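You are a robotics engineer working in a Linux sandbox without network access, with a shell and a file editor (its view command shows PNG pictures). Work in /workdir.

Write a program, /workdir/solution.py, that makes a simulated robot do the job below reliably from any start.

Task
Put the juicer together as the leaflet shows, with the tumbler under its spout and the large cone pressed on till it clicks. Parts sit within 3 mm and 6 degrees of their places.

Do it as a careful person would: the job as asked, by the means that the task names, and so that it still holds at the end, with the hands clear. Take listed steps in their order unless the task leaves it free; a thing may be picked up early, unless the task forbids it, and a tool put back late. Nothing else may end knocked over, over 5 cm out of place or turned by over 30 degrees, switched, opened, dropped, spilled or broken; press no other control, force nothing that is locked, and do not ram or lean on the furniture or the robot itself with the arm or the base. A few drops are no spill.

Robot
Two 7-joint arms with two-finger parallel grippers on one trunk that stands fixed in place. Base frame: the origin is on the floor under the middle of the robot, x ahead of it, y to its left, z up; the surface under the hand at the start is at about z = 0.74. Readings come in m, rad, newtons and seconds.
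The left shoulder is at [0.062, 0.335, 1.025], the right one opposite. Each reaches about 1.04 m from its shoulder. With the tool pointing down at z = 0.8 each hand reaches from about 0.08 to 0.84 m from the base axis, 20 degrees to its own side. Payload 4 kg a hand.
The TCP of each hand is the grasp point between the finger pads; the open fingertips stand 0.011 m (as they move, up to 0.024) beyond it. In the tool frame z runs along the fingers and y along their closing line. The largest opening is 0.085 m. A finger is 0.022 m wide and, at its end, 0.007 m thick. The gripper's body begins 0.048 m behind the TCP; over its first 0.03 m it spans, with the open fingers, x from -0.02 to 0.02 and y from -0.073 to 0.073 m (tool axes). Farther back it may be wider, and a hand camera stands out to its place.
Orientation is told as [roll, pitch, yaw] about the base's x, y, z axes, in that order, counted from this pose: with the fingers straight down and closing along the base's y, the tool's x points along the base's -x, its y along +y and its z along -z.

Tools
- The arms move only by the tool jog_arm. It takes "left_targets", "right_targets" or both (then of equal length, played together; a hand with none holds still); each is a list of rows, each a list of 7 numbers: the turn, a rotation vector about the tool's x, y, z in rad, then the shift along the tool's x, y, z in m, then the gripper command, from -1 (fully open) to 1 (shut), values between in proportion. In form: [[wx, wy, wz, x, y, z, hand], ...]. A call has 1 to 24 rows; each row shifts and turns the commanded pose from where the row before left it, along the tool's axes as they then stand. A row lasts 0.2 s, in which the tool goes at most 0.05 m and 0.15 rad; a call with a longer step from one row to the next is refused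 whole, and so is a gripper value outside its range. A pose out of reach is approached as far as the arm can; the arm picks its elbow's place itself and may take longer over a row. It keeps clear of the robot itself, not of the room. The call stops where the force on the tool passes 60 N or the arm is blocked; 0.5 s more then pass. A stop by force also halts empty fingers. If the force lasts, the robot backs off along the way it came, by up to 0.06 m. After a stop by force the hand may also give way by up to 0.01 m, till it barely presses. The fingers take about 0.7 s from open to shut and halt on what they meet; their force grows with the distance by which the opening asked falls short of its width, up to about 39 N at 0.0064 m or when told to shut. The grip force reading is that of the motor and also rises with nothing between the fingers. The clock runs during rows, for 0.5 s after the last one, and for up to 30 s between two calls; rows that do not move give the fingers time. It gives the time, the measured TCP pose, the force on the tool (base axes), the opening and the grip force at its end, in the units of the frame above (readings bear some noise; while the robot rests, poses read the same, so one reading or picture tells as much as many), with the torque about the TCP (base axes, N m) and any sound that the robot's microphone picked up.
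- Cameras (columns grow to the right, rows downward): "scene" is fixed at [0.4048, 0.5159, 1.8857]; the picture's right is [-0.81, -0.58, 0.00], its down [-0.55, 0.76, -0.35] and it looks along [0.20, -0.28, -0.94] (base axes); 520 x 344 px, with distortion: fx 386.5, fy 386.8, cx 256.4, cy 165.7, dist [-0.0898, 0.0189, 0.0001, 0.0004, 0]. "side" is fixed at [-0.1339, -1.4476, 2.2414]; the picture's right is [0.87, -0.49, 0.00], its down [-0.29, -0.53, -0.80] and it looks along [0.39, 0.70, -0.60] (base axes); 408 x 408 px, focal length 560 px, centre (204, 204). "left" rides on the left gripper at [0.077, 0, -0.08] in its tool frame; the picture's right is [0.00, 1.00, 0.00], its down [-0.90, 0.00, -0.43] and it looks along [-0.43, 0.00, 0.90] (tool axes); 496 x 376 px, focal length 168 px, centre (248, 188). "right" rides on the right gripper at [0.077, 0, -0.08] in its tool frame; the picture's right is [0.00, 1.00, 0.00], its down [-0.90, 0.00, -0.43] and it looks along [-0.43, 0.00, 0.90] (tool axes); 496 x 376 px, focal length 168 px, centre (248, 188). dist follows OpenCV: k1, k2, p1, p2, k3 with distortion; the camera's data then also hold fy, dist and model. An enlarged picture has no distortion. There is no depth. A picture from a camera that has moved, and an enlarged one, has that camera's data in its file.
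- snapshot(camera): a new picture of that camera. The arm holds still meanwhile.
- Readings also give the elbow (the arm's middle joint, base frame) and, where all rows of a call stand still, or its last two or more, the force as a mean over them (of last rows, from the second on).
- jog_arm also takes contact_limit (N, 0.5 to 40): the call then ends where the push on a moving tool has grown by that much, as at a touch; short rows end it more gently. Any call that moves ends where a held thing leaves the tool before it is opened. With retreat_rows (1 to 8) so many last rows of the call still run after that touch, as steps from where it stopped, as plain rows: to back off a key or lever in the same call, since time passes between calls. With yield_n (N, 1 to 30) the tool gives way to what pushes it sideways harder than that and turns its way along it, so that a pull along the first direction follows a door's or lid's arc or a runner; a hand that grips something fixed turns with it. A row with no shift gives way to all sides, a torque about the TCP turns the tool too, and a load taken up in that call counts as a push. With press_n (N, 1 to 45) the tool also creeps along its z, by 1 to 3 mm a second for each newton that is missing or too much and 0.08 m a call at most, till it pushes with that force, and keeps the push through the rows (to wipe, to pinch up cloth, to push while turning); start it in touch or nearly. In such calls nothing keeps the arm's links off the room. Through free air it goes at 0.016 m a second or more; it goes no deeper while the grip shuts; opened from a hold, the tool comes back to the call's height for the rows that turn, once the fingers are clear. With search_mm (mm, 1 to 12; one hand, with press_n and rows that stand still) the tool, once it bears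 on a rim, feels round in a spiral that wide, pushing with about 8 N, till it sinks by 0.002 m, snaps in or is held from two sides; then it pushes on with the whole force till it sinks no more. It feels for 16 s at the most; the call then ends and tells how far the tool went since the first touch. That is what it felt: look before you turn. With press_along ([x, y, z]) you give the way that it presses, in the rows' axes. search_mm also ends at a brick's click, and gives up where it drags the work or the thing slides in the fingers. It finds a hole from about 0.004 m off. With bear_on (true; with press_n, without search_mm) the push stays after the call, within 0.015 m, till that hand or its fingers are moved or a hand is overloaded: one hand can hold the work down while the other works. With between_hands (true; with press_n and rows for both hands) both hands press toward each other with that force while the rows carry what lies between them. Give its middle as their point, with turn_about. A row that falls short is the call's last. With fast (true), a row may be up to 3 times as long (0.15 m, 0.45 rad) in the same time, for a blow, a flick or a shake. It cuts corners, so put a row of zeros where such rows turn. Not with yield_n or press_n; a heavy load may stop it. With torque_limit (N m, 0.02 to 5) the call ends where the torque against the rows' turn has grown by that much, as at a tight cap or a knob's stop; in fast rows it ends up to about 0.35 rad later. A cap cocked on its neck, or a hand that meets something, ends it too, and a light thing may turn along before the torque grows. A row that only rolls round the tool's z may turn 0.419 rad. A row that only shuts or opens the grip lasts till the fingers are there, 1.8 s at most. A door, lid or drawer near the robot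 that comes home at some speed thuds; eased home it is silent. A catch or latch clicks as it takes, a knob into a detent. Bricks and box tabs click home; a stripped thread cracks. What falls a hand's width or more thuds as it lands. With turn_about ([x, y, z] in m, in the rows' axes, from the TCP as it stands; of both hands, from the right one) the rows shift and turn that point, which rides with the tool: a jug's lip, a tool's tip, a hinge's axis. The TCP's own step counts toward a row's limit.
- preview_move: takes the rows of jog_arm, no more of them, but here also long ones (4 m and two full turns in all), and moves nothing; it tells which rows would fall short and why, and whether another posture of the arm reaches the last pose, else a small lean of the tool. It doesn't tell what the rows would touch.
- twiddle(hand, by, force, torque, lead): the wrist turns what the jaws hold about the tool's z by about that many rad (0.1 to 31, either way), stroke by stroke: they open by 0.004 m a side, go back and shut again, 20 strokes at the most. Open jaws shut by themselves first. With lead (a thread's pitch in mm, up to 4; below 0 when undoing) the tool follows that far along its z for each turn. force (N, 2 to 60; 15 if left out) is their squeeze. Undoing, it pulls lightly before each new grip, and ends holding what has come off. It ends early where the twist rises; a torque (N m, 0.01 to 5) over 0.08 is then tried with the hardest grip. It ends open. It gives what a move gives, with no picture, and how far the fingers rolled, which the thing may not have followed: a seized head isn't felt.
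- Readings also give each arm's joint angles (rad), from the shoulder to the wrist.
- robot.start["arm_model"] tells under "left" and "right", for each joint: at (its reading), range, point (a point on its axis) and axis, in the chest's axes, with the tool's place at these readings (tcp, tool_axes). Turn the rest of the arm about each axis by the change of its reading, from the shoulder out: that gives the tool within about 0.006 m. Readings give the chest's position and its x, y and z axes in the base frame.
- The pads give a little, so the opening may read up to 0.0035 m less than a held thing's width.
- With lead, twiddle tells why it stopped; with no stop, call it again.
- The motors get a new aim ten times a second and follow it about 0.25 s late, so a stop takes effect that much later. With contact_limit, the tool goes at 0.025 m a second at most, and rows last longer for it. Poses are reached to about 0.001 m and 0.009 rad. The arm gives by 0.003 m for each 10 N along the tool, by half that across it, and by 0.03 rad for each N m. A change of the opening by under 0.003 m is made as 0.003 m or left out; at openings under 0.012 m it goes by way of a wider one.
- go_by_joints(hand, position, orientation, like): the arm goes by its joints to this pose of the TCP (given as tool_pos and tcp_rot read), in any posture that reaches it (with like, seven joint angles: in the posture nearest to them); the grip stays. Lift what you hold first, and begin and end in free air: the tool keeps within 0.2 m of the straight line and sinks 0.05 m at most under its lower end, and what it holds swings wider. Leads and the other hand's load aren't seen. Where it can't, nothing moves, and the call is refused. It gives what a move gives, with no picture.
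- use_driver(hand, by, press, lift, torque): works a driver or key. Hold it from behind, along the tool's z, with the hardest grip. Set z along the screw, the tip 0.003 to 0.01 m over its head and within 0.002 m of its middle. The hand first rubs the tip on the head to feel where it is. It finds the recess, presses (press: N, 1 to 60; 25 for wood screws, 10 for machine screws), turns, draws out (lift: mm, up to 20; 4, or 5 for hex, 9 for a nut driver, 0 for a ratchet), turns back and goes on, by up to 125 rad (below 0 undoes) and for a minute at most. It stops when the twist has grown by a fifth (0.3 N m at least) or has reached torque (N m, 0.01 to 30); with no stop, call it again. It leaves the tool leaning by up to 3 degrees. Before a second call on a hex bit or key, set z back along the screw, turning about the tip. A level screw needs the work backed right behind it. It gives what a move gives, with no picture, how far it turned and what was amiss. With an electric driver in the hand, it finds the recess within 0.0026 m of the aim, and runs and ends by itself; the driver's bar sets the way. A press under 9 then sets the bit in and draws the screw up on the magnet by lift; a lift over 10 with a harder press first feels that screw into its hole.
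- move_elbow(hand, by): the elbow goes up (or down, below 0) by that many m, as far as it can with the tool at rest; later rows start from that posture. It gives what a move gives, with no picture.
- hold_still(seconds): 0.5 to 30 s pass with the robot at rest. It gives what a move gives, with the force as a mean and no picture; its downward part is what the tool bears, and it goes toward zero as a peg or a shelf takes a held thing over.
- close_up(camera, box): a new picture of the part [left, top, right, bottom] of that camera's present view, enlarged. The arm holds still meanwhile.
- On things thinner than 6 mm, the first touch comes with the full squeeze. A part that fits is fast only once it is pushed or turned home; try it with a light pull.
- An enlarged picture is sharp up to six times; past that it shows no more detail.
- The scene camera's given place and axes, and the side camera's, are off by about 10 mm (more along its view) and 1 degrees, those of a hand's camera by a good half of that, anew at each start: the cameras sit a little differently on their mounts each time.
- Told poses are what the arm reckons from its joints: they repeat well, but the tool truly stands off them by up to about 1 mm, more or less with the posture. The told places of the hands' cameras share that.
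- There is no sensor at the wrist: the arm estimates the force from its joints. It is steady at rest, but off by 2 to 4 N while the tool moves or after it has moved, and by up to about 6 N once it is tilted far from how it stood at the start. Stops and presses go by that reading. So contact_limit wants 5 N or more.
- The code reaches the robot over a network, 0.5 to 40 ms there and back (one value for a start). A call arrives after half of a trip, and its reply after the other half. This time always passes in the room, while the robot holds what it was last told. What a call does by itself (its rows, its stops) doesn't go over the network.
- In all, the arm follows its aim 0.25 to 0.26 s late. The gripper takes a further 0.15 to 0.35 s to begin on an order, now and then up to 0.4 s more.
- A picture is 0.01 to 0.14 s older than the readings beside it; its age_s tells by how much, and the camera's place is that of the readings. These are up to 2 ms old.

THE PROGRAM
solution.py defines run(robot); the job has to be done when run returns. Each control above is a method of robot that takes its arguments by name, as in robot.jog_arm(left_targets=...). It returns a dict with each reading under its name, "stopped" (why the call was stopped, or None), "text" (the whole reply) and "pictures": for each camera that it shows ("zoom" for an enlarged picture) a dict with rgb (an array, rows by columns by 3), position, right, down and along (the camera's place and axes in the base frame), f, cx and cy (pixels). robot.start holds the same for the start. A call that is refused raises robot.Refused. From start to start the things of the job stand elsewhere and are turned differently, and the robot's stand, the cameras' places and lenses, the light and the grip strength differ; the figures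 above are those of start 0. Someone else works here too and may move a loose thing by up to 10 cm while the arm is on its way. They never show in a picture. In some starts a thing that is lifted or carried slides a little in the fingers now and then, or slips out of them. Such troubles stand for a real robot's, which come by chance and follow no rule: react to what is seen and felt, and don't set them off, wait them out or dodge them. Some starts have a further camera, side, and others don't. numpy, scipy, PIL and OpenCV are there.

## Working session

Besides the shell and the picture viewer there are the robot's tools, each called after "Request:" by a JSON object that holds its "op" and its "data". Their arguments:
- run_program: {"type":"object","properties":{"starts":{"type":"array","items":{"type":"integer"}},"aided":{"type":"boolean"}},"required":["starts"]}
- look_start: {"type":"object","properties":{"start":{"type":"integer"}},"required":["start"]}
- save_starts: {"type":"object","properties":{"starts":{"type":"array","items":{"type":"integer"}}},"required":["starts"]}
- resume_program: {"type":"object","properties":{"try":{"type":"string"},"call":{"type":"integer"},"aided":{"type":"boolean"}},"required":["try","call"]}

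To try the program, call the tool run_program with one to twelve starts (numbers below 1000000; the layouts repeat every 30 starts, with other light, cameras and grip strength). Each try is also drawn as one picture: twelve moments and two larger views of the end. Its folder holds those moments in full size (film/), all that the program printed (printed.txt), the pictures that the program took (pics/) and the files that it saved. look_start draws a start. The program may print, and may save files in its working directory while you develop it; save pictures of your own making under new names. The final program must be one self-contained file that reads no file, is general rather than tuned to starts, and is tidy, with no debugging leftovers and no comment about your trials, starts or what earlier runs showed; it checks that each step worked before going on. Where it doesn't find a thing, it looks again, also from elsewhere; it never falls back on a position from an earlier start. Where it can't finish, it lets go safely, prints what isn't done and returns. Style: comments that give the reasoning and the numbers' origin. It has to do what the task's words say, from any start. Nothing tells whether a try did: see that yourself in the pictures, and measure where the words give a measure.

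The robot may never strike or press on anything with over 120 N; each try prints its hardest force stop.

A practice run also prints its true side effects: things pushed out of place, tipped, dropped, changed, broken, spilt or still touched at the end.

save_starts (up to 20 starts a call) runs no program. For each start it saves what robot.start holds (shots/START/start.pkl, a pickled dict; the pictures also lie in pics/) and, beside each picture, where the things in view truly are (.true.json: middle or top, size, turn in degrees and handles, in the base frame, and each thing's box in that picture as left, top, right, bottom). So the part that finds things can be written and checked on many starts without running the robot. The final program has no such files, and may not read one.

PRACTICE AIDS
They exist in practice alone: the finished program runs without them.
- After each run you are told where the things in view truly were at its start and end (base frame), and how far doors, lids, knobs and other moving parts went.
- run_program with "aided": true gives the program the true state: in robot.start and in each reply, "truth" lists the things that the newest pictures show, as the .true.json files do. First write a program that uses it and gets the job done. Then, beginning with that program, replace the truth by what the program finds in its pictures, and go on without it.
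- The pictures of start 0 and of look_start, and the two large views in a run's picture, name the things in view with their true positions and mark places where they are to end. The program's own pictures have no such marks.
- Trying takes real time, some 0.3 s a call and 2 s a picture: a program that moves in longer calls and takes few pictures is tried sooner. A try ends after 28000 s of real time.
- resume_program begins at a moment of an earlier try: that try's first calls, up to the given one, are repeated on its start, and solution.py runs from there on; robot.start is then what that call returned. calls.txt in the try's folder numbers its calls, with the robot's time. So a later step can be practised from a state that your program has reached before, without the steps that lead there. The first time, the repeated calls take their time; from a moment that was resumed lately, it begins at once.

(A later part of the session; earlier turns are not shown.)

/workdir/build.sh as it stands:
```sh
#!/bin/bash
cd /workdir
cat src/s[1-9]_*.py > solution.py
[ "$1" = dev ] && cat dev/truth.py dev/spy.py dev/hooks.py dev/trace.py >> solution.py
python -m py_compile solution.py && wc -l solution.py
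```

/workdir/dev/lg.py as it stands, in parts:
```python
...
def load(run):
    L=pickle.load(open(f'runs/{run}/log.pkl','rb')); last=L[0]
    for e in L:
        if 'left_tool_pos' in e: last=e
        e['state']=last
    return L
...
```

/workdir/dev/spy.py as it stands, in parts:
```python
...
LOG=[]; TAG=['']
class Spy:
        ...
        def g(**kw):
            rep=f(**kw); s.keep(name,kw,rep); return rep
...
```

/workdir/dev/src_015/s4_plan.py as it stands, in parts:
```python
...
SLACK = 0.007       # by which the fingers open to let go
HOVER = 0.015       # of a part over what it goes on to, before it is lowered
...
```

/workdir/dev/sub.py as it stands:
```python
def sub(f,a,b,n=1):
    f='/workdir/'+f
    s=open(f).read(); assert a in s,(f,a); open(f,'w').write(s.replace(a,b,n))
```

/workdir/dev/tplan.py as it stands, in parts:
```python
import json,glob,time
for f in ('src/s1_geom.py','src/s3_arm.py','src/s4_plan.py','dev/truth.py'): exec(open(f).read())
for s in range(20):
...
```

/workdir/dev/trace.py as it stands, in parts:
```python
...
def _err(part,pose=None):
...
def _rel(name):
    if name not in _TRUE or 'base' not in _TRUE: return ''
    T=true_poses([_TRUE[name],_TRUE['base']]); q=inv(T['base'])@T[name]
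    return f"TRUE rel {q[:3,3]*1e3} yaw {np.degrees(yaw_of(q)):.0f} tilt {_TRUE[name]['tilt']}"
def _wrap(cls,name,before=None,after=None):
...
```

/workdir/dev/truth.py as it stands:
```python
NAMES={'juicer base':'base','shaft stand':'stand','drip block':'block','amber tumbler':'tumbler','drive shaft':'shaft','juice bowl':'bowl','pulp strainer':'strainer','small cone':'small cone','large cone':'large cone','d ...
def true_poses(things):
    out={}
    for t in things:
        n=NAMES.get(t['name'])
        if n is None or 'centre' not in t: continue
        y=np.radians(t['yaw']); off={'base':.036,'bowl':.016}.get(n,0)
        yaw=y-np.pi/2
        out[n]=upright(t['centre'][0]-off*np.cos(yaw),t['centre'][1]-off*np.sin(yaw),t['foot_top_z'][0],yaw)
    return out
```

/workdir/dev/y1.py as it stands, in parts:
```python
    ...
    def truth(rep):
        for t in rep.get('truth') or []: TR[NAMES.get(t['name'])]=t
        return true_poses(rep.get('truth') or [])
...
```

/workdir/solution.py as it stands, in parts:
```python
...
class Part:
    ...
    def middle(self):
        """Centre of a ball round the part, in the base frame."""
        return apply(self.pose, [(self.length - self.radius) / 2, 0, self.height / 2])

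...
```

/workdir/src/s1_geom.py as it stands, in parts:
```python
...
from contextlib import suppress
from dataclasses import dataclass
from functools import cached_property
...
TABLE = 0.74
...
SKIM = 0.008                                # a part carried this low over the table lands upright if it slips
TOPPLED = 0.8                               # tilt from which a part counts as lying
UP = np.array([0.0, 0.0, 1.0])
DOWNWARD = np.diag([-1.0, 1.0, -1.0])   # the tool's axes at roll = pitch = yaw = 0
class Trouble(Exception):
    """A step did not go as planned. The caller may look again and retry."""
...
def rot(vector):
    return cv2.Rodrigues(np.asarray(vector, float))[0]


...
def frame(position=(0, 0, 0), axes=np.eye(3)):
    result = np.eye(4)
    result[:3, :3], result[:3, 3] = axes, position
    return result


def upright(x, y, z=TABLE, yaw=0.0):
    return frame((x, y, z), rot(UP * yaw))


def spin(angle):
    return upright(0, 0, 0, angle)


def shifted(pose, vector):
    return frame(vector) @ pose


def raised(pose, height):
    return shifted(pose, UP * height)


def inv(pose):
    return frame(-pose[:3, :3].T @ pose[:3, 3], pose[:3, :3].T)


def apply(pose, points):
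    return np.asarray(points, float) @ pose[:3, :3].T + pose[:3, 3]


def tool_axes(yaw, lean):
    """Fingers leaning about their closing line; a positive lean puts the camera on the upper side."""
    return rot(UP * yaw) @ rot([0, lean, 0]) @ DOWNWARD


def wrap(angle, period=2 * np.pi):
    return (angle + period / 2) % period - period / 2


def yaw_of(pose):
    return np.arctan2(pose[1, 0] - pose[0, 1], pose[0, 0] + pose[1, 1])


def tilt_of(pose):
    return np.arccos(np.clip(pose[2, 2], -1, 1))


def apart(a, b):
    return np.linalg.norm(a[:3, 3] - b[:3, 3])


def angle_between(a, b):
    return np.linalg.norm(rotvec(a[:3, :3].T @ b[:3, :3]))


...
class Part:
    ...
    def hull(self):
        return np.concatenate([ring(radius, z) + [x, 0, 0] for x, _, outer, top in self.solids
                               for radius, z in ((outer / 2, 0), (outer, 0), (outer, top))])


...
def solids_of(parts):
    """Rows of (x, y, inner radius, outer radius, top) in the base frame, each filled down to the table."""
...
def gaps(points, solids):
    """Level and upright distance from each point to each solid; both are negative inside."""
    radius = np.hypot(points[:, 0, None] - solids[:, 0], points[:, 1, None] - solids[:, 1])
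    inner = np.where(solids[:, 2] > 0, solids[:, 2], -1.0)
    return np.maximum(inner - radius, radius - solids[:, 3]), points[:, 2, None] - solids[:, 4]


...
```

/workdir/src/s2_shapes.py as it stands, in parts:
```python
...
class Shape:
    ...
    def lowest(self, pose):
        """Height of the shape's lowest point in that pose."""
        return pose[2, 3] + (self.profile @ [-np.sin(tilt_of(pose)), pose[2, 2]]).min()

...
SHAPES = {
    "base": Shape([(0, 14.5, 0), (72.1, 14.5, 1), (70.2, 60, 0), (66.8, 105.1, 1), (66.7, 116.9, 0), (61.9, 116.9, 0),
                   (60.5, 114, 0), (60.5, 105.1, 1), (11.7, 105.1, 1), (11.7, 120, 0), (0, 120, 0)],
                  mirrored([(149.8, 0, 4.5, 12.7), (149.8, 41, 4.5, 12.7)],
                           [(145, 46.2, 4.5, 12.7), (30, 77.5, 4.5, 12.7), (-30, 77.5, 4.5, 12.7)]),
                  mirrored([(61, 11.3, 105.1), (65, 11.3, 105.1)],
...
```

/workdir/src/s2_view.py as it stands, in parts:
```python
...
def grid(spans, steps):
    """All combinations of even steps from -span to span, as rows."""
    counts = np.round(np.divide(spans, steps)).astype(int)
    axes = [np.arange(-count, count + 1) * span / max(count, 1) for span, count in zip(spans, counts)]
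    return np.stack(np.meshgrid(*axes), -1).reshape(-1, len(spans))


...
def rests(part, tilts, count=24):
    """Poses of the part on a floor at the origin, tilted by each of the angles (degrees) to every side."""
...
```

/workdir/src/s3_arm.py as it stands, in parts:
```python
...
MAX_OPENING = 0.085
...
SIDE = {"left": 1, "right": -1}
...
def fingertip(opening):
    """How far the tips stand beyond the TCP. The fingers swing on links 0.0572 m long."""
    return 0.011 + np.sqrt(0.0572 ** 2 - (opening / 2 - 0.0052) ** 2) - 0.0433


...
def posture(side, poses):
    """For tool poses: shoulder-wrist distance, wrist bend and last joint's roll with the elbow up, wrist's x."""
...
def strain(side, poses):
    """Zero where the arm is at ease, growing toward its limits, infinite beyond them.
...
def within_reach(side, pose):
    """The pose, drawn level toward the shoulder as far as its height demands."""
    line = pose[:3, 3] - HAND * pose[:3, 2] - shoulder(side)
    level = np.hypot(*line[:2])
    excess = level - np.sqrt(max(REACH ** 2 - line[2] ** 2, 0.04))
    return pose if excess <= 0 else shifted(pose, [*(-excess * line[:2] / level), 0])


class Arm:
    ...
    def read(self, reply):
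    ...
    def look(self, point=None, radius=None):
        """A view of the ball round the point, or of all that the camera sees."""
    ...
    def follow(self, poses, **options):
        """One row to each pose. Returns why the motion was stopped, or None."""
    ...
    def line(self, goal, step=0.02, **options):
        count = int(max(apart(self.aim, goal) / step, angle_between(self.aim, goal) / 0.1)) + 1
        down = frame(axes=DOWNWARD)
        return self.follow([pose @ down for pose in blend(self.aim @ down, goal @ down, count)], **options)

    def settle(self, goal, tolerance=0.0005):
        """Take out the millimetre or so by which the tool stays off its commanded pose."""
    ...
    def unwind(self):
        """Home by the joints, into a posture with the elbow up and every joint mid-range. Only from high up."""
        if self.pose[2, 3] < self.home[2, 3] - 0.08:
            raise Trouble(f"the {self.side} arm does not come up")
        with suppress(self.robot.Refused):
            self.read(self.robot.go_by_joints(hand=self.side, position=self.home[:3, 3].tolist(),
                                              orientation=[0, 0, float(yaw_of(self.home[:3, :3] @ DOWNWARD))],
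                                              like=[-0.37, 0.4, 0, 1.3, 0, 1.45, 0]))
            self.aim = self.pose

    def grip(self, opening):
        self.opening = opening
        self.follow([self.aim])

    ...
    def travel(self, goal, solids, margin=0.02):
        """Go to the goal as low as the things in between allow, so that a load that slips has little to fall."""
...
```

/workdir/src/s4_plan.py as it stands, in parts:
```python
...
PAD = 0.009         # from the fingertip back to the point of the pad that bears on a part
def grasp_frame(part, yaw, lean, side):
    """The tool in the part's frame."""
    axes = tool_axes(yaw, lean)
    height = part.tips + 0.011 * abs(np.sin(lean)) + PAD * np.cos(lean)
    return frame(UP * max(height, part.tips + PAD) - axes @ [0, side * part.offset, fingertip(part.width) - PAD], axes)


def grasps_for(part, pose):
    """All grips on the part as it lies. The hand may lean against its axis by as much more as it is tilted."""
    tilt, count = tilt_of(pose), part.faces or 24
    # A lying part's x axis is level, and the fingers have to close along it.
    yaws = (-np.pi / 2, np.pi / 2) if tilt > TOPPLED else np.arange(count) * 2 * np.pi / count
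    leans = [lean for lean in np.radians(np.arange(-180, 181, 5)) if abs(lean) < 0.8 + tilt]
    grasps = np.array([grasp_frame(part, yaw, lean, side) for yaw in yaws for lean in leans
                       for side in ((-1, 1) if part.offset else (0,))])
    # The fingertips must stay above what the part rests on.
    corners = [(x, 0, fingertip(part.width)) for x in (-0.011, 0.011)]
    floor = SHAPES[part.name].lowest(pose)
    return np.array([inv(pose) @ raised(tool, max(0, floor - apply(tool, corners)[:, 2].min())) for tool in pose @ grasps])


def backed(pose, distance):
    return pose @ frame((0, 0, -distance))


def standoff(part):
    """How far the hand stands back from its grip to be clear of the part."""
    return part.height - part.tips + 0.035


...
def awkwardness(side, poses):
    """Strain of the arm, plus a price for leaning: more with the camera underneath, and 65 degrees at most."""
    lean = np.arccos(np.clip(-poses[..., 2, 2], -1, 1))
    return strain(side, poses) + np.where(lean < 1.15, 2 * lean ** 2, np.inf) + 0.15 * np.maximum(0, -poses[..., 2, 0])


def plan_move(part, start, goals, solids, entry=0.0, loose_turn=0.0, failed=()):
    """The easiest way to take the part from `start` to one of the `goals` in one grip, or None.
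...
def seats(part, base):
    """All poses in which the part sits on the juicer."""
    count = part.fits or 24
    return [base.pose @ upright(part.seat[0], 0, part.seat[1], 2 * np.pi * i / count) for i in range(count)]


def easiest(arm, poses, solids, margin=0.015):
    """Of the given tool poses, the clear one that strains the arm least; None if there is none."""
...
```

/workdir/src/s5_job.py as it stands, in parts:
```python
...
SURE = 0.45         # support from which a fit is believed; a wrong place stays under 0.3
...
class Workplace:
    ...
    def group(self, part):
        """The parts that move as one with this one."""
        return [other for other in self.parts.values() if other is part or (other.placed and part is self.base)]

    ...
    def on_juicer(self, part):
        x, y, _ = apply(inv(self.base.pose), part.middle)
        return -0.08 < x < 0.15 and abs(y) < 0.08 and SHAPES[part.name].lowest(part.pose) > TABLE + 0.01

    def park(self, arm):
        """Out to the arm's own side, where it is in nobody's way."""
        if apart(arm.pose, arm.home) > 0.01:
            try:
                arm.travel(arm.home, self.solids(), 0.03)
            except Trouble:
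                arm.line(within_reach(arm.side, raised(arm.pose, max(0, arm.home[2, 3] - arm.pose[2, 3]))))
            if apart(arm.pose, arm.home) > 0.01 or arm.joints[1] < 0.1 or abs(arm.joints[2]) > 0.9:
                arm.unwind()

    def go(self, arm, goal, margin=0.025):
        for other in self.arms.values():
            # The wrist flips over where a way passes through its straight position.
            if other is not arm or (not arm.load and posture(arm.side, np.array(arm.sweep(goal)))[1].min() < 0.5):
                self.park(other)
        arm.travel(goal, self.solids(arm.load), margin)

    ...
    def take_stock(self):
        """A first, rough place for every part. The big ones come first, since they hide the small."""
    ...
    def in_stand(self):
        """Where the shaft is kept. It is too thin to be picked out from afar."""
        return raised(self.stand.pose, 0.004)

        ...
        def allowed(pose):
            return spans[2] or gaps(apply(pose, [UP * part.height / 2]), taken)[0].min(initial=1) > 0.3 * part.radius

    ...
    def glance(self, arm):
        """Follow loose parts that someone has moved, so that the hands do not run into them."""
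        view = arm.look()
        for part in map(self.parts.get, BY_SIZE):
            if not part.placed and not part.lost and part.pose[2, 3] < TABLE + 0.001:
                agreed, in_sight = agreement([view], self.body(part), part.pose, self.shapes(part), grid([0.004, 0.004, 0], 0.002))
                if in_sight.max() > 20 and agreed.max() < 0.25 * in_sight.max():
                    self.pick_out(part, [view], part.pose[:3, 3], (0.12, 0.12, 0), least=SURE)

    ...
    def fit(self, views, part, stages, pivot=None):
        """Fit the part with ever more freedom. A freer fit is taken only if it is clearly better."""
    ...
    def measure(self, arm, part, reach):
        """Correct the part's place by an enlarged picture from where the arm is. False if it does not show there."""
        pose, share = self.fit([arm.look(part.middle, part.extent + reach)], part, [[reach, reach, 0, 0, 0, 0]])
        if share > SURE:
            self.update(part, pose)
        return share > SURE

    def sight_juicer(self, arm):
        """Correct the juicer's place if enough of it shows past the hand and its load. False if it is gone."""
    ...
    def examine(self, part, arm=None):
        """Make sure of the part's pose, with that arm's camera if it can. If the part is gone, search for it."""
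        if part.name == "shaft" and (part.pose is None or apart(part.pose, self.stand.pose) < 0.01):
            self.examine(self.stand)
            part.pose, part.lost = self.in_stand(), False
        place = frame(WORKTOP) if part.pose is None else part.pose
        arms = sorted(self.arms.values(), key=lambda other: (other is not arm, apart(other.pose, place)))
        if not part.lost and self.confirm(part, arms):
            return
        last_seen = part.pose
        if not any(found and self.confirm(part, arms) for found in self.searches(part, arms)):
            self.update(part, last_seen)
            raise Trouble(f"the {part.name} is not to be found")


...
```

```bash
cd /workdir && python - <<'E'
exec(open('/workdir/dev/sub.py').read())
sub('src/s3_arm.py','''        """Home by the joints, into a posture with the elbow up and every joint mid-range. Only from high up."""
        if self.pose[2, 3] < self.home[2, 3] - 0.08:
            raise Trouble(f"the {self.side} arm does not come up")
''','''        """Up, and home by the joints, into a posture with the elbow up and every joint mid-range."""
        rise = self.home[2, 3] - self.pose[2, 3]
        if rise > 0.07 and self.line(within_reach(self.side, raised(self.pose, rise))):
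            raise Trouble(f"the {self.side} arm does not come up")
''')
sub('src/s5_job.py','''            try:
                arm.travel(arm.home, self.solids(), 0.03)
            except Trouble:
                arm.line(within_reach(arm.side, raised(arm.pose, max(0, arm.home[2, 3] - arm.pose[2, 3]))))
''','''            with suppress(Trouble):
                arm.travel(arm.home, self.solids(), 0.03)
''')
sub('src/s5_job.py','''            if not part.placed and not part.lost and part.pose[2, 3] < TABLE + 0.001:''','''            if not part.lost and part.pose[2, 3] < TABLE + 0.001 and self.group(part) == [part] and part is not arm.load:''')
sub('src/s1_geom.py','((outer / 2, 0), (outer, 0), (outer, top))','((outer / 8, 0), (outer / 2, 0), (outer, 0), (outer, top))')
E
cat > src/s6_job.py <<'E'


# ---------------------------------------------------------------- the job

STEPS = ("block", "tumbler", "shaft", "bowl", "strainer", "small cone", "large cone", "cover")
DOWN = 0.004        # height left over its seat at which a part counts as down

# Turns to try, in degrees, when a keyed part does not go down. The small cone's socket is hidden under it.
TURNS = {"block": (0, 3, -3), "shaft": (0, 15, -15, 30), "bowl": (0, 2.5, -2.5), "small cone": (0, 12, 24, -12, -24)}


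class Job(Workplace):

    def misfit(self, part):
        """How far the part is from its seat, as a share of the 3 mm and 6 degrees allowed."""
        local = inv(self.base.pose) @ part.pose
        turn = abs(wrap(yaw_of(local), 2 * np.pi / part.fits)) if part.name in ("block", "bowl") else 0.0
        return max(np.hypot(local[0, 3] - part.seat[0], local[1, 3]) / 0.003, abs(local[2, 3] - part.seat[1]) / 0.006,
                   max(turn, tilt_of(local)) / np.radians(6))

    def way_in(self, part):
        """Shifts from the seat that the part passes on its way in. Once the spout is there, the tumbler goes under it."""
        if part.name == "tumbler" and self.parts["bowl"].placed:
            front = 0.04 * self.base.pose[:3, 0]
            return [front + UP * HOVER, front + UP * 0.0035, UP * 0.0035]
        return [UP * (part.entry + HOVER)]

    def resting_places(self, part):
        """Lists of poses in which the part may be left, one for each bare spot: upright and near ones first."""
        spots = np.array([0.54, 0.05, TABLE]) + grid([0.16, 0.40, 0], 0.04)
        room = gaps(spots, self.solids(part) * [1, 1, 0, 1, 1])[0].min(1) - part.extent
        cost = np.linalg.norm(spots - part.pose[:3, 3], axis=1) - 3 * np.minimum(room, 0.07)
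        spots = [spots[i] for i in np.argsort(cost) if room[i] > 0.02]
        for tilt in (0, *part.topples[:1]):
            for spot in [self.in_stand()[:3, 3]] if part.name == "shaft" and not tilt else spots[:45:3]:
                yield [shifted(rest, spot) for rest in rests(part, [tilt], 12)]

    def plan_to_seat(self, part, start, failed=()):
        loose_turn = np.radians(min(TURNS.get(part.name, [0])))
        return plan_move(part, start, seats(part, self.base), self.solids(part), part.entry, loose_turn, failed)

    def plan_relay(self, part, failed):
        """A move to a place on the table from which the part can be taken to its seat, or at least stood up."""
        solids = self.solids(part)

        def way_on(pose):
            plan = self.plan_to_seat(part, pose)
            if not plan and tilt_of(pose) > TOPPLED and part.name != "shaft":
                plan = plan_move(part, pose, [upright(*pose[:2, 3], TABLE, k * np.pi / 6) for k in range(12)], solids)
            return plan.cost if plan else np.inf

        for goals in self.resting_places(part):
            if plan_move(part, part.pose, goals, solids):
                costs = [way_on(goal) for goal in goals]
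                goals = [goal for goal, cost in zip(goals, costs) if cost < min(costs) + 1.5]
                plan = goals and plan_move(part, part.pose, goals, solids, failed=failed)
                if plan:
                    return plan
        raise Trouble("there is no room to take it")

    def check_hold(self, arm):
        """See how the part lies in the fingers now. Between the pads it can only slide in their plane."""
        part = arm.load
        part.pose = before = arm.pose @ arm.hold
        pivot = frame(apply(arm.pose, [0, 0, fingertip(part.width) - PAD]), rot(UP * yaw_of(arm.pose[:3, :3] @ DOWNWARD)))
        stages = [[0.003, 0.001, 0, 0, 0, 0], [0.012, 0.001, 0.025, 0.04, 0.25, 0.06 * (part.fits == 1)]]
        pose, share = self.fit([arm.look(part.middle, part.extent + 0.01)], part, stages, pivot)
        if share > SURE:
            part.pose, arm.hold = pose, inv(arm.pose) @ pose
        return apart(before, part.pose) < 0.002 and angle_between(before, part.pose) < 0.03

    def take(self, arm, part, grasp):
        way_out = self.way_in(part)[::-1] if self.on_juicer(part) else [UP * SKIM]
        self.go(arm, backed(part.pose @ grasp, standoff(part)), 0.012)
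        arm.grip(part.opening)
        # Someone may have moved the part, or its neighbours, while the hand was on its way.
        still_there = self.measure(arm, part, 0.006)
        self.glance(arm)
        if not still_there:
            raise Trouble("it is no longer where it was")
        goal = part.pose @ grasp
        arm.line(backed(goal, 0.02))
        arm.settle(arm.aim)
        if arm.line(goal, 0.004, contact_limit=10) and apart(arm.pose, goal) > 0.003:
            raise Trouble("the fingers met something")
        if not self.measure(arm, part, 0.003):
            raise Trouble("it is not between the fingers")
        arm.grip(0.0)
        if abs(arm.gap - part.width) > 0.004:
            raise Trouble(f"the fingers closed to {arm.gap * 1000:.0f} mm on it")
        arm.load, arm.hold = part, inv(arm.pose) @ part.pose
        arm.hold[1, 3] = inv(grasp)[1, 3]      # closing centres the part between the pads
        for shift in way_out:
            arm.line(shifted(goal, shift), 0.006)
        self.check_hold(arm)

    def lower(self, arm, goal, searches=2):
        """Down till the part touches. If that is too soon, feel round for the way in. Returns the height left."""
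        def height():
            return (arm.pose @ arm.hold)[2, 3] - goal[2, 3]

        arm.line(raised(goal, -0.012) @ inv(arm.hold), 0.003, contact_limit=8)
        before = np.inf
        for _ in range(searches):
            if DOWN < height() < before - 0.0015:
                before = height()
                arm.follow([arm.aim] * 3, press_n=10, search_mm=4, press_along=(-arm.pose[2, :3]).tolist())
        return height()

    def work_in(self, arm, goal, height):
        """Lower the part into its seat from that height, at other turns if it will not go."""
        part = arm.load
        for searches in (0, 2) if part.name == "small cone" else (2,):
            for turn in np.radians(TURNS.get(part.name, [0])):
                arm.line(raised(goal @ spin(turn), height) @ inv(arm.hold), 0.006)
                arm.settle(arm.aim)
                height = self.lower(arm, goal @ spin(turn), searches)
                if height < -0.008:
                    raise Trouble("its seat is not under it")
                if height < DOWN:
                    return
                height += 0.004
                arm.line(raised(arm.pose, 0.004))       # turning in touch would drag the light base along
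        raise Trouble("it does not go down")

    def release(self, arm):
        part, arm.load = arm.load, None
        part.pose = arm.pose @ arm.hold
        arm.grip(part.width + SLACK)
        arm.line(raised(arm.aim, 0.012), 0.006)
        arm.line(backed(arm.aim, standoff(part)), 0.015)
        arm.grip(MAX_OPENING)

    def seat(self, arm, seat):
        """Bring the held part to a pose in the base's frame and let go."""
        part = arm.load
        way = self.way_in(part)
        self.go(arm, shifted(self.base.pose @ seat, way[0]) @ inv(arm.hold), HOVER)
        for _ in range(3):
            if self.check_hold(arm):
                break
            arm.line(shifted(self.base.pose @ seat, way[0]) @ inv(arm.hold), 0.006)
        if not self.sight_juicer(arm):
            raise Trouble("the juicer is no longer where it was")
        for shift in way[1:]:
            arm.line(shifted(self.base.pose @ seat, shift) @ inv(arm.hold), 0.006)
        self.work_in(arm, self.base.pose @ seat, way[-1][2])
        self.release(arm)
        part.pose = self.base.pose @ upright(part.seat[0], 0, part.seat[1], yaw_of(inv(self.base.pose) @ part.pose))
        self.glance(arm)

    def set_down(self, arm, goal):
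        """Leave the held part on the table, or the shaft in its stand."""
        part = arm.load
        hover = raised(goal, 2 * HOVER if part.name == "shaft" else HOVER)
        self.go(arm, hover @ inv(arm.hold), HOVER)
        self.check_hold(arm)
        arm.line(hover @ inv(arm.hold), 0.006)
        if self.lower(arm, goal) > 2 * DOWN:
            raise Trouble("something is in the way under it")
        self.release(arm)
        part.pose = goal

    def back_off(self, arm, part):
        """After a mishap: put the part down if it is still held, and get the empty hand clear."""
        arm.aim = arm.pose
        if arm.load:
            self.glance(arm)
            for goals in self.resting_places(part):
                tool = easiest(arm, [raised(goal, 0.04) @ inv(arm.hold) for goal in goals], self.solids(part), 0.008)
                if tool is not None and arm.load:
                    with suppress(Trouble):
                        self.set_down(arm, raised(tool @ arm.hold, -0.04))
        if arm.load:
            self.lower(arm, raised(arm.pose @ arm.hold, -0.25), 0)
            self.release(arm)
        elif arm.opening < MAX_OPENING:
            arm.grip(max(arm.opening, part.width + SLACK))
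            arm.line(within_reach(arm.side, backed(arm.aim, standoff(part))), 0.015)
            arm.grip(MAX_OPENING)

    def move(self, part, failed):
        """Take the part to its seat, or else to where it is easier to take."""
        plan = self.plan_to_seat(part, part.pose, failed)
        seat = plan and inv(self.base.pose) @ plan.goal
        plan = plan or self.plan_relay(part, failed)
        failed.append(part.pose @ plan.grasp)       # if another try follows, this grip did not do it
        arm = self.arms[plan.side]
        if seat is not None and self.seen_by is not arm:
            self.examine(self.base, arm)
        self.take(arm, part, plan.grasp)
        if seat is None:
            self.set_down(arm, plan.goal)
        else:
            self.seat(arm, seat)

    def click(self, cone):
        """Press on the cone's tip with shut fingers, harder step by step, till it snaps home."""
        tip = apply(cone.pose, [0, 0, cone.height])
        choices = []
        for lean in np.radians(np.arange(0, 31, 5)):
            for yaw in np.arange(24) * np.pi / 12:
                axes = tool_axes(yaw, lean)
                pose = frame(tip - axes @ [-min(lean * 0.015, 0.006), 0, fingertip(0)], axes)
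                choices += [(strain(side, raised(pose, 0.02)) + (lean / 0.3) ** 2, side, pose) for side in SIDE]
        _, side, pose = min(choices, key=lambda choice: choice[0])
        arm = self.arms[side]
        self.go(arm, raised(pose, 0.04), 0.012)
        arm.grip(0.0)
        arm.line(raised(pose, 0.012))
        arm.settle(arm.aim)
        unloaded = arm.force[2]
        arm.line(raised(pose, -0.008), 0.002, contact_limit=8)
        for depth in pose[2, 3] - arm.pose[2, 3] + np.arange(1, 13) * 0.002:
            if self.snapped() or arm.force[2] - unloaded > 50:
                break
            arm.line(raised(pose, -depth))
        arm.aim = arm.pose
        arm.line(raised(pose, 0.04), 0.01)
        arm.grip(MAX_OPENING)
        if not self.snapped():
            raise Trouble("it did not click")
        cone.pose = raised(cone.pose, -0.002)

    def snapped(self):
        return any("snap" in sound for arm in self.arms.values() for sound in arm.sounds)

    def install(self, part):
        """Look at the part and move it, until it is seen in its seat."""
        part.placed, failed = False, []
        for arm in self.arms.values():
            arm.sounds = []
        for _ in range(10):
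            try:
                if self.seen_by is None:
                    self.examine(self.base)
                self.examine(part)
                if self.misfit(part) < (0.7 if len(failed) < 3 else 1.0):
                    if part.name == "large cone":
                        self.click(part)
                    part.placed = True
                    return
                self.move(part, failed)
            except Trouble as trouble:
                print(f"{part.name}: {trouble}; looking again")
                self.seen_by = None
                for arm in self.arms.values():
                    self.back_off(arm, part)
        raise Trouble(f"the {part.name} could not be put in its place")

    def run(self):
        self.take_stock()
        # The tumbler is the only part that nothing holds, so it gets another look at the end.
        for name in (*STEPS, "tumbler"):
            self.install(self.parts[name])


def run(robot):
    job = Job(robot)
    try:
        job.run()
    except (Trouble, robot.Refused) as trouble:
        print(f"Stopped: {trouble}. Not in place:", ", ".join(name for name in STEPS if not job.parts[name].placed))
    for arm in job.arms.values():
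        with suppress(Trouble):
            job.park(arm)
E
cat > dev/hooks.py <<'E'
_HOOKS='''
_wrap(Workplace,'calibrate'); _wrap(Workplace,'survey',lambda s,a,*x:a.side); _wrap(Workplace,'look_round',lambda s,c,r,*a:f'{c*1e3} {r}')
_wrap(Workplace,'pick_out',None,lambda r,s,p,v,c,sp,*a,**k:f'{p.name} {r} {_SC[0]:.2f} z{sp[2]} {_err(p)}')
_wrap(Workplace,'fit',None,lambda r,s,v,p,*a:f'{TAG[0].split("/")[-1].split(":")[0]}{len(v)} {p.name} {r[1]:.2f} {_err(p,r[0])} moved {(r[0][:3,3]-p.pose[:3,3])*1e3}')
_wrap(Workplace,'measure'); _wrap(Workplace,'sight_juicer'); _wrap(Workplace,'confirm',None,None); _wrap(Job,'check_hold'); _wrap(Workplace,'glance')
_wrap(Workplace,'examine',lambda s,p,*a:p.name)
_wrap(Job,'install',lambda s,p:'======== '+p.name)
_wrap(Job,'misfit',None,lambda r,s,p:f'{r:.2f} '+(_rel(p.name) if r<9 else ''))
_wrap(Job,'plan_relay',None,lambda r,*a:_plan(r))
_wrap(Job,'take',lambda s,a,p,g:f'{a.side} lean {_lean(g)}/{_lean(p.pose@g)}',lambda r,s,a,p,g:f'gap {a.gap*1e3:.1f}')
_wrap(Job,'seat',lambda s,a,*x:''); _wrap(Job,'set_down',lambda s,a,*x:''); _wrap(Job,'back_off')
_wrap(Job,'work_in',lambda s,a,*x:_rel(a.load.name),lambda r,s,a,g,h:f'{((a.pose@a.hold)[:3,3]-g[:3,3])*1e3}')
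_wrap(Job,'lower',None,lambda r,s,a,*g:f'{r*1e3:.1f} F {a.force} '+('searched' if 'search_mm' in LOG[-1]['kw'] else ''))
_wrap(Job,'click',lambda *a:'',lambda *a:'ok'); _wrap(Arm,'unwind',lambda s:s.side)
_scan=scan; _SC=[0]
def scan(*a):
    r=_scan(*a); _SC[0]=r[1]; return r
def _lean(g): return round(np.degrees(np.arctan2(g[2,0],-g[2,2])))
def _plan(pl): return pl and f'{pl.side} cost {pl.cost:.1f} lean {_lean(pl.grasp)} goal {pl.goal[:3,3]*1e3} tilt {np.degrees(tilt_of(pl.goal)):.0f}'
'''
E
./build.sh dev; grep -h HEARD runs/015*/trace.txt | awk '{$1="";$2=""; print}' | sort | uniq -c; grep -B3 'HEARD' runs/015_start3/trace.txt | head -40
```

```text
1493 solution.py
      4   HEARD snap
      1   HEARD thud
 295  425.0      fit measure large cone 0.62 tilt 0.0/0 err [-0.0  0.3  0.0] moved [0.4 0.3 0.0]
 295  425.0    misfit 0.24 TRUE rel [ -0.2  -0.2 138.0] yaw 151 tilt 0
 295  425.0  click 
 311  446.8    HEARD snap
```

```bash
cd /workdir && python - <<'E'
exec(open('/workdir/dev/sub.py').read())
sub('src/s2_shapes.py','pose[2, 2]]).min()','pose[2, 2]]).min(initial=0)')
sub('src/s5_job.py','apart(part.pose, self.stand.pose) < 0.01):','np.isclose(part.pose[2, 3], TABLE + STAND_FLOOR)):')
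sub('src/s5_job.py','raised(self.stand.pose, 0.004)','raised(self.stand.pose, STAND_FLOOR)')
sub('src/s5_job.py','AREA =','STAND_FLOOR = 0.004\nAREA =')
sub('src/s6_job.py','if self.on_juicer(part) else [UP * SKIM]','if self.on_juicer(part) or part.name == "shaft" else [UP * SKIM]')
E
./build.sh; cat > dev/tplan.py <<'E'
import json,glob,time,pickle,sys,types
exec(open('solution.py').read().split('NAMES={')[0]); exec(open('dev/truth.py').read())
def lean(g): return round(np.degrees(np.arctan2(g[2,0],-g[2,2])))
def world(s):
    T=[]
    for f in glob.glob(f'shots/{s}/pics/*.true.json'): T+=json.load(open(f))['things']
    J=Job(types.SimpleNamespace(start=pickle.load(open(f'shots/{s}/start.pkl','rb'))))
    for n,p in true_poses(T).items(): J.parts[n].pose=p; J.parts[n].lost=False
    return J
if __name__=='__main__':
  rng=np.random.default_rng(int(sys.argv[2]) if len(sys.argv)>2 else 0)
  for s in range(20):
    J=world(s); o=[];t0=time.time()
    for n in STEPS:
        p=J.parts[n]; txt=n[:4]+':'
        if sys.argv[1]=='fall':
            if not p.topples: p.pose=seats(p,J.base)[0]; p.placed=True; continue
            while True:
                c=p.pose[:3,3]+rng.uniform(0,1)*(J.base.pose[:3,3]-p.pose[:3,3])+rng.normal(0,.03,3); c[2]=TABLE
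                if gaps(c[None],J.solids(p)*[1,1,0,1,1])[0].min()>p.extent: break
            R=rests(p,p.topples); p.pose=shifted(R[rng.integers(len(R))],c)
        for k in range(5):
            pl=J.plan_to_seat(p,p.pose); done=pl is not None
            try: pl=pl or J.plan_relay(p,[])
            except Trouble: txt+=f'NONE({gaps(p.middle[None],J.solids(p))[0].min()*1e3:.0f},{np.degrees(tilt_of(p.pose)):.0f})'; break
            txt+=f"{pl.side[0]}{lean(pl.grasp)}/{pl.cost:.1f}"+('' if done else '>'); p.pose=pl.goal
            if done: break
        o.append(txt); p.pose=seats(p,J.base)[0]; p.placed=True
    print(s,' '.join(o),round(time.time()-t0,1),flush=True)
E
python dev/tplan.py up; timeout 500 python dev/tplan.py fall
```

```text
1395 solution.py
0 bloc:l-5/1.6 tumb:l0/0.0 shaf:r20/0.9 bowl:l15/0.5 stra:r40/4.0 smal:l15/0.4 larg:l0/0.0 cove:l15/0.5 0.3
1 bloc:l15/0.8 tumb:r0/0.0 shaf:r15/0.4 bowl:l10/0.2>l30/2.3 stra:r30/2.2 smal:r15/0.4 larg:r15/0.5 cove:l30/1.6 0.6
2 bloc:r-10/0.5 tumb:r10/0.1 shaf:l15/0.4 bowl:l15/0.6 stra:l20/1.6 smal:l15/0.8 larg:r25/1.3 cove:l20/0.6 0.4
3 bloc:r15/0.7 tumb:l0/0.0 shaf:l10/0.2 bowl:l10/0.4 stra:r20/1.6 smal:l10/0.6 larg:r20/0.9 cove:l15/0.3 0.3
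4 bloc:r-10/0.7 tumb:r0/0.0 shaf:r10/0.4 bowl:l15/0.6 stra:r10/1.2 smal:r10/0.3 larg:l15/0.4 cove:l20/0.6 0.7
5 bloc:l-10/0.5 tumb:l0/0.0 shaf:l15/0.4 bowl:l15/0.6 stra:l25/1.9 smal:l15/0.8 larg:r25/1.8 cove:l20/0.7 0.5
6 bloc:r15/0.7 tumb:r15/0.4 shaf:l20/0.7 bowl:l20/0.9 stra:r35/2.6 smal:l20/1.0 larg:l20/0.7 cove:l25/1.0 0.2
7 bloc:l15/0.5 tumb:l0/0.0 shaf:l15/0.4 bowl:l15/0.5 stra:r30/2.3 smal:NONE(41,0) larg:r15/0.5 cove:l20/0.6 1.5
8 bloc:l15/1.0 tumb:l15/0.3 shaf:l15/0.3 bowl:l15/0.6 stra:r30/2.5 smal:l15/0.5 larg:r30/2.4 cove:l20/0.5 0.4
9 bloc:r15/0.6 tumb:l20/0.7 shaf:l10/0.2 bowl:l5/0.2 stra:r20/1.5 smal:l-5/0.3 larg:l5/0.1 cove:l10/0.1 0.4
10 bloc:r20/0.8 tumb:r10/0.1 shaf:l5/0.1 bowl:l10/0.3 stra:l25/1.9 smal:l10/0.4 larg:l10/0.2 cove:l15/0.3 0.6
11 bloc:r15/0.5 tumb:l0/0.0 shaf:l10/0.2 bowl:l10/0.4 stra:l20/1.6 smal:l10/0.5 larg:l10/0.4 cove:l15/0.4 0.6
12 bloc:l0/0.1>r35/4.2 tumb:r0/0.0 shaf:r5/0.0 bowl:l10/0.3 stra:r0/1.1 smal:l0/0.0 larg:r-10/0.4 cove:l10/0.3 2.4
13 bloc:r15/0.7 tumb:r0/0.0 shaf:r5/0.1 bowl:l20/0.9 stra:r0/1.0 smal:r10/0.2 larg:r10/0.3 cove:l25/0.9 1.1
14 bloc:l-15/1.5 tumb:r15/0.3 shaf:l10/0.2 bowl:l10/0.4 stra:r30/2.4 smal:l10/0.4 larg:l10/0.2 cove:l15/0.4 0.4
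15 bloc:r-10/0.6 tumb:r10/0.1 shaf:l15/0.3 bowl:l5/0.3 stra:r25/1.9 smal:l5/0.2 larg:l5/0.2 cove:l15/0.3 0.4
16 bloc:l-15/0.7 tumb:l0/0.0 shaf:l10/0.2 bowl:l10/0.4 stra:r10/1.2 smal:l10/0.4 larg:l15/0.4 cove:l15/0.4 0.7
17 bloc:l15/0.7 tumb:r0/0.0 shaf:r5/0.2 bowl:l25/1.5 stra:r0/1.1 smal:l30/3.7 larg:r10/0.3 cove:l30/1.5 1.2
18 bloc:r15/0.9 tumb:r10/0.1 shaf:l15/0.5 bowl:l15/0.7 stra:r25/2.0 smal:l15/0.7 larg:r25/1.5 cove:l20/0.7 0.5
19 bloc:r15/0.7 tumb:l0/0.0 shaf:l20/0.7 bowl:l20/1.0 stra:r25/2.2 smal:l20/1.0 larg:l25/1.4 cove:l25/1.1 0.4
0 bloc:l55/3.7>l-5/1.6 tumb:l-55/2.9 shaf:l-45/2.7 smal:l-95/0.2>l65/4.2>l5/0.1 larg:l105/0.9>r60/4.2>l0/0.0 2.5
1 bloc:NONE(75,180) tumb:l50/2.8 shaf:r60/3.9 smal:l65/4.6>r15/0.4 larg:r60/4.6>r15/0.5 1.6
2 bloc:l145/3.7>l-40/3.5>r-10/0.4 tumb:r-85/0.0>l-55/2.8 shaf:r-60/3.4 smal:l65/6.3>l15/0.6 larg:r110/2.6>r60/4.1>l20/1.0 3.1
3 bloc:r145/4.3>r55/3.8>l15/0.7 tumb:r-50/2.7 shaf:l-65/3.5 smal:l-120/3.5>r65/5.7>l10/0.2 larg:r60/4.0>r20/0.9 2.5
4 bloc:r50/4.2>r-10/0.6 tumb:r-95/0.2>l-60/3.0 shaf:r-100/0.3>r-55/2.9 smal:l105/0.1>l65/5.8>r10/0.3 larg:r60/5.6>l15/0.4 2.6
5 bloc:l150/5.8>r60/3.3>l-5/0.5 tumb:r45/2.7 shaf:l-65/3.5 smal:r65/5.4>l15/0.6 larg:r65/5.1>r25/1.8 3.5
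6 bloc:l50/5.0>r15/0.6 tumb:l-45/2.7 shaf:NONE(34,90) smal:l65/5.3>l20/1.0 larg:r125/1.8>r60/4.4>r30/2.7 3.7
7 bloc:r145/6.2>r60/4.7>l15/0.5 tumb:r45/2.8 shaf:r65/4.4 smal:NONE(45,104) larg:r105/0.1>r60/4.4>r15/0.5 2.9
8 bloc:l-35/4.9>l-15/1.8 tumb:l100/0.6>r-35/3.7 shaf:r-65/3.5 smal:l65/5.9>l15/0.5 larg:l60/6.7>l20/0.7 1.8
9 bloc:l-85/0.0>r50/3.1>r15/0.5 tumb:NONE(42,87) shaf:l-50/2.8 smal:r65/5.7>l5/0.1 larg:l60/6.0>l5/0.1 2.2
10 bloc:l85/0.1>r60/4.4>r15/0.5 tumb:r55/3.0 shaf:l-95/0.2>l-60/3.0 smal:l65/5.9>l10/0.3 larg:l60/6.4>l10/0.2 1.8
11 bloc:r-130/4.3>r55/3.5>r15/0.5 tumb:r-55/2.9 shaf:l50/3.8 smal:r135/3.5>l65/5.5>l10/0.3 larg:r65/5.2>l10/0.2 2.5
12 bloc:r-35/5.3>r20/0.9 tumb:r-95/0.1>l-60/4.4>r0/0.0 shaf:l-45/4.3 smal:l65/5.9>l0/0.1 larg:l65/4.6>l10/0.2 3.1
13 bloc:l50/6.8>r15/0.7 tumb:l50/2.6 shaf:r50/4.0 smal:l-110/0.2>l65/4.6>r10/0.2 larg:r65/5.1>r10/0.2 2.0Traceback (most recent call last):
  File "/workdir/dev/tplan.py", line 24, in <module>
    try: pl=pl or J.plan_relay(p,[])
                  ~~~~~~~~~~~~^^^^^^
  File "<string>", line 1181, in plan_relay
  File "<string>", line 1164, in resting_places
  File "<string>", line 982, in in_stand
  File "<string>", line 56, in raised
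  File "<string>", line 52, in shifted
ValueError: matmul: Input operand 1 does not have enough dimensions (has 0, gufunc core with signature (n?,k),(k,m?)->(n?,m?) requires 1)
```

```bash
cd /workdir && sed -i "s/^    return J$/    if J.stand.pose is None: J.stand.pose=raised(J.parts['shaft'].pose,-.004); J.stand.lost=False\n    return J/" dev/tplan.py && cat > dev/t17.py <<'E'
import sys; sys.path.insert(0,'dev')
from tplan import *
np.set_printoptions(precision=3,suppress=True)
J=world(7)
for n,p in J.parts.items(): print(n,p.pose[:2,3],np.degrees(yaw_of(p.pose)).round())
for n in STEPS[:5]: p=J.parts[n]; p.pose=seats(p,J.base)[0]; p.placed=True
p=J.parts['small cone']; G=grasps_for(p,p.pose); R=np.array([room(p,g,p.pose,J.solids(p),p.opening) for g in G])
for s in SIDE:
    A=awkwardness(s,p.pose@G); ok=np.isfinite(A); print(s,ok.sum(),(R>.002).sum(),R[ok].max())
    i=np.flatnonzero(R>.002); sp=np.array(posture(s,(p.pose@G)[i])).T; k=sp[:,0].argsort()[:6]
    for j in k: print(sp[j],lean(G[i[j]]),R[i[j]].round(4),(p.pose@G[i[j]])[:3,2])
E
python dev/t17.py
```

```text
base [0.671 0.013] -179.0
stand [ 0.537 -0.219] 168.0
block [ 0.488 -0.141] -7.0
tumbler [ 0.377 -0.208] 118.0
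shaft [ 0.537 -0.219] 168.0
bowl [0.673 0.221] 172.0
strainer [ 0.863 -0.103] -173.0
small cone [0.79  0.035] -169.0
large cone [ 0.643 -0.292] -130.0
cover [0.616 0.426] 142.0
left 69 106 0.0
[ 0.75   1.349 -1.761  0.806] 45 0.0041 [-0.049 -0.705 -0.707]
[0.791 1.397 0.582 0.79 ] 0 0.0081 [ 0.  0. -1.]
[0.791 1.397 0.32  0.79 ] 0 0.0054 [ 0.  0. -1.]
[0.791 1.397 0.844 0.79 ] 0 0.0052 [ 0.  0. -1.]
[0.791 1.416 1.427 0.826] -20 0.0032 [-0.111 -0.323 -0.94 ]
[ 0.791  1.416 -1.714  0.826] 20 0.0032 [-0.111 -0.323 -0.94 ]
right 46 106 0.0
[ 0.82   1.395 -0.277  0.79 ] 0 0.0081 [ 0.  0. -1.]
[ 0.82   1.395 -0.015  0.79 ] 0 0.0052 [ 0.  0. -1.]
[ 0.82   1.395 -0.539  0.79 ] 0 0.0054 [ 0.  0. -1.]
[ 0.84   1.455 -0.768  0.817] -5 0.0051 [-0.082  0.028 -0.996]
[0.842 1.517 1.916 0.881] 40 0.0025 [-0.282  0.578 -0.766]
[ 0.842  1.517 -1.226  0.881] -40 0.0025 [-0.282  0.578 -0.766]
```

```bash
cd /workdir && python - <<'E'
exec(open('/workdir/dev/sub.py').read())
f='src/s4_plan.py'
s=open(f).read()
a=s.index('    # A lying part'); b=s.index('def backed(')
s=s[:a]+'''    yaws = np.arange(count) * 2 * np.pi / count
    if tilt > TOPPLED:      # its x axis is level then, and the fingers have to close nearly along it
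        yaws = np.radians([side + turn for side in (-90, 90) for turn in ((0,) if part.faces else range(-30, 31, 10))])
    leans = [lean for lean in np.radians(np.arange(-180, 181, 5)) if abs(lean) < MAX_LEAN + tilt]
    tools = pose @ np.array([grasp_frame(part, yaw, lean, side) for yaw in yaws for lean in leans
                             for side in ((-1, 1) if part.offset else (0,))])
    # The fingertips must stay above what the part rests on, and still cover it.
    corners = [(x, side * (part.opening / 2 + 0.007), fingertip(part.width), 1) for x in (-0.011, 0.011) for side in (-1, 1)]
    rises = np.maximum(0, SHAPES[part.name].lowest(pose) - (tools[:, 2] @ np.transpose(corners)).min(1))
    return np.array([inv(pose) @ raised(tool, rise) for tool, rise in zip(tools, rises) if rise < PAD])


'''+s[b:]
s=s.replace('PAD = ','MAX_LEAN = 1.15     # any flatter, and the wrist would be on the table\nPAD = ',1).replace('lean < 1.15','lean < MAX_LEAN').replace(': more with the camera underneath, and 65 degrees at most',', which is higher with the camera underneath')
open(f,'w').write(s)
sub('src/s1_geom.py','import dataclass','import dataclass, replace')
f='src/s6_job.py'
sub(f,'''    def plan_to_seat(self''','''    def solids_by_then(self, part):
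        """What stands round the part when its turn comes."""
        earlier = [name for name in STEPS[:STEPS.index(part.name)] if not self.parts[name].placed]
        return solids_of(replace(other, pose=seats(other, self.base)[0]) if other.name in earlier else other
                         for other in self.parts.values() if other is not part)

    def shut_in(self, part):
        """Whether the half-built juicer will stand between the part and both hands, give or take 5 mm."""
        return not plan_move(part, part.pose, [part.pose], self.solids_by_then(part) + [0, 0, 0, 0.005, 0.005])

    def plan_to_seat(self''')
sub(f,'seats(part, self.base), self.solids(part), part.entry','seats(part, self.base), self.solids_by_then(part), part.entry')
sub(f,'''    def move(self, part, failed):
        """Take the part to its seat, or else to where it is easier to take."""
        plan = self.plan_to_seat(part, part.pose, failed)
''','''    def move(self, part, failed, its_turn):
        """Take the part to its seat, or else to where it is easier to take."""
        plan = self.plan_to_seat(part, part.pose, failed) if its_turn else None
''')
s=open(f).read()
a=s.index('    def install('); b=s.index('            except Trouble as trouble:\n                print(f"{part')
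s=s[:a]+'''    def attend(self, part, its_turn=True):
        """Look at the part and move it, until it is seen in its seat or, ahead of its turn, in the open."""
        part.placed, failed = False, []
        for arm in self.arms.values():
            arm.sounds = []
        for _ in range(10 if its_turn else 3):
            try:
                if self.seen_by is None:
                    self.examine(self.base)
                self.examine(part)
                if not its_turn and not self.shut_in(part):
                    return
                if self.misfit(part) < (0.7 if len(failed) < 3 else 1.0):
                    if part.name == "large cone":
                        self.click(part)
                    part.placed = True
                    return
                self.move(part, failed, its_turn)
'''+s[b:]
s=s.replace('''            self.install(self.parts[name])
''','''            if name in ("shaft", "strainer"):       # the juicer is about to grow
                for later in map(self.parts.get, STEPS[STEPS.index(name) + 1:]):
                    if later.lost or self.shut_in(later):
                        with suppress(Trouble):
                            self.attend(later, its_turn=False)
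            self.attend(self.parts[name])
''')
open(f,'w').write(s)
sub('dev/hooks.py',"_wrap(Job,'install',lambda s,p:'======== '+p.name)","_wrap(Job,'attend',lambda s,p,**k:'======== '+p.name+' early'*len(k))")
sub('dev/sum.py',"'install'","'attend'")
sub('dev/tplan.py',"        if sys.argv[1]=='fall':","""        if sys.argv[1]!='fall' and n in('shaft','strainer'):
            for q in map(J.parts.get,STEPS[STEPS.index(n)+1:]):
                if J.shut_in(q):
                    try: pl=J.plan_relay(q,[]); q.pose=pl.goal; o.append(f'[early {q.name} {pl.side[0]}{lean(pl.grasp)}/{pl.cost:.1f}]')
                    except Trouble: o.append(f'[early {q.name} FAILS]')
        if sys.argv[1]=='fall':""")
E
./build.sh; python dev/tplan.py up | grep -E 'early|NONE|>'; timeout 500 python dev/tplan.py fall | grep NONE
```

```text
1414 solution.py
1 bloc:l15/0.8 tumb:r0/0.0 shaf:r15/0.4 bowl:l10/0.2>l30/2.3 stra:r30/2.2 smal:r15/0.4 larg:r15/0.5 cove:l30/1.6 1.0
7 bloc:l15/0.5 tumb:l0/0.0 [early small cone FAILS] shaf:l15/0.4 bowl:l15/0.5 [early small cone FAILS] stra:r30/2.3 smal:NONE(41,0) larg:r15/0.5 cove:l20/0.6 7.3
12 bloc:l0/0.1>r35/4.2 tumb:r0/0.0 shaf:r5/0.0 bowl:l10/0.3 stra:r0/1.1 smal:l0/0.0 larg:r-10/0.4 cove:l10/0.3 3.1
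1 bloc:NONE(75,180) tumb:r-50/2.8 shaf:r60/3.9 smal:l65/4.6>r15/0.4 larg:r60/4.6>r15/0.5 2.0
2 bloc:NONE(64,180) tumb:r60/3.3 shaf:r-60/3.4 smal:l65/6.2>l15/0.6 larg:r115/0.4>r65/5.1>l20/1.0 4.7
3 bloc:NONE(63,180) tumb:r-50/2.7 shaf:l-65/3.5 smal:l110/0.7>r65/4.9>l10/0.2 larg:r60/4.0>r20/0.9 4.1
5 bloc:NONE(60,180) tumb:r45/2.7 shaf:l-65/3.5 smal:r65/5.1>l15/0.6 larg:r65/4.9>r25/1.8 1.9
6 bloc:l50/5.0>r15/0.6 tumb:l-45/2.7 shaf:NONE(34,90) smal:l65/5.3>l20/1.0 larg:r-110/0.8>r60/4.0>l20/0.8 5.3
7 bloc:NONE(60,180) tumb:r50/2.7 shaf:r65/4.4 smal:r-140/6.1>l65/5.6>r15/0.5 larg:r65/5.5>r15/0.5 7.1
9 bloc:l-85/0.0>r50/3.1>r15/0.5 tumb:NONE(42,87) shaf:l-50/2.8 smal:r65/5.5>l5/0.1 larg:l65/5.0>l5/0.1 5.8
11 bloc:NONE(81,180) tumb:r-55/2.8 shaf:l50/3.8 smal:l115/1.5>l65/6.6>l10/0.3 larg:r65/4.6>l10/0.2 3.8
16 bloc:NONE(148,180) tumb:r-45/2.7 shaf:r55/4.1 smal:r65/6.3>l10/0.4 larg:r60/4.4>r10/0.4 1.9
18 bloc:NONE(71,180) tumb:r60/3.5 shaf:r-65/3.9 smal:r105/0.2>l65/5.1>l15/0.7 larg:r60/4.2>r25/1.4 4.4
19 bloc:NONE(56,180) tumb:r45/2.7 shaf:r-95/0.1>l-60/3.2 smal:r65/5.0>l20/1.1 larg:r65/4.6>l20/0.8 1.7
```

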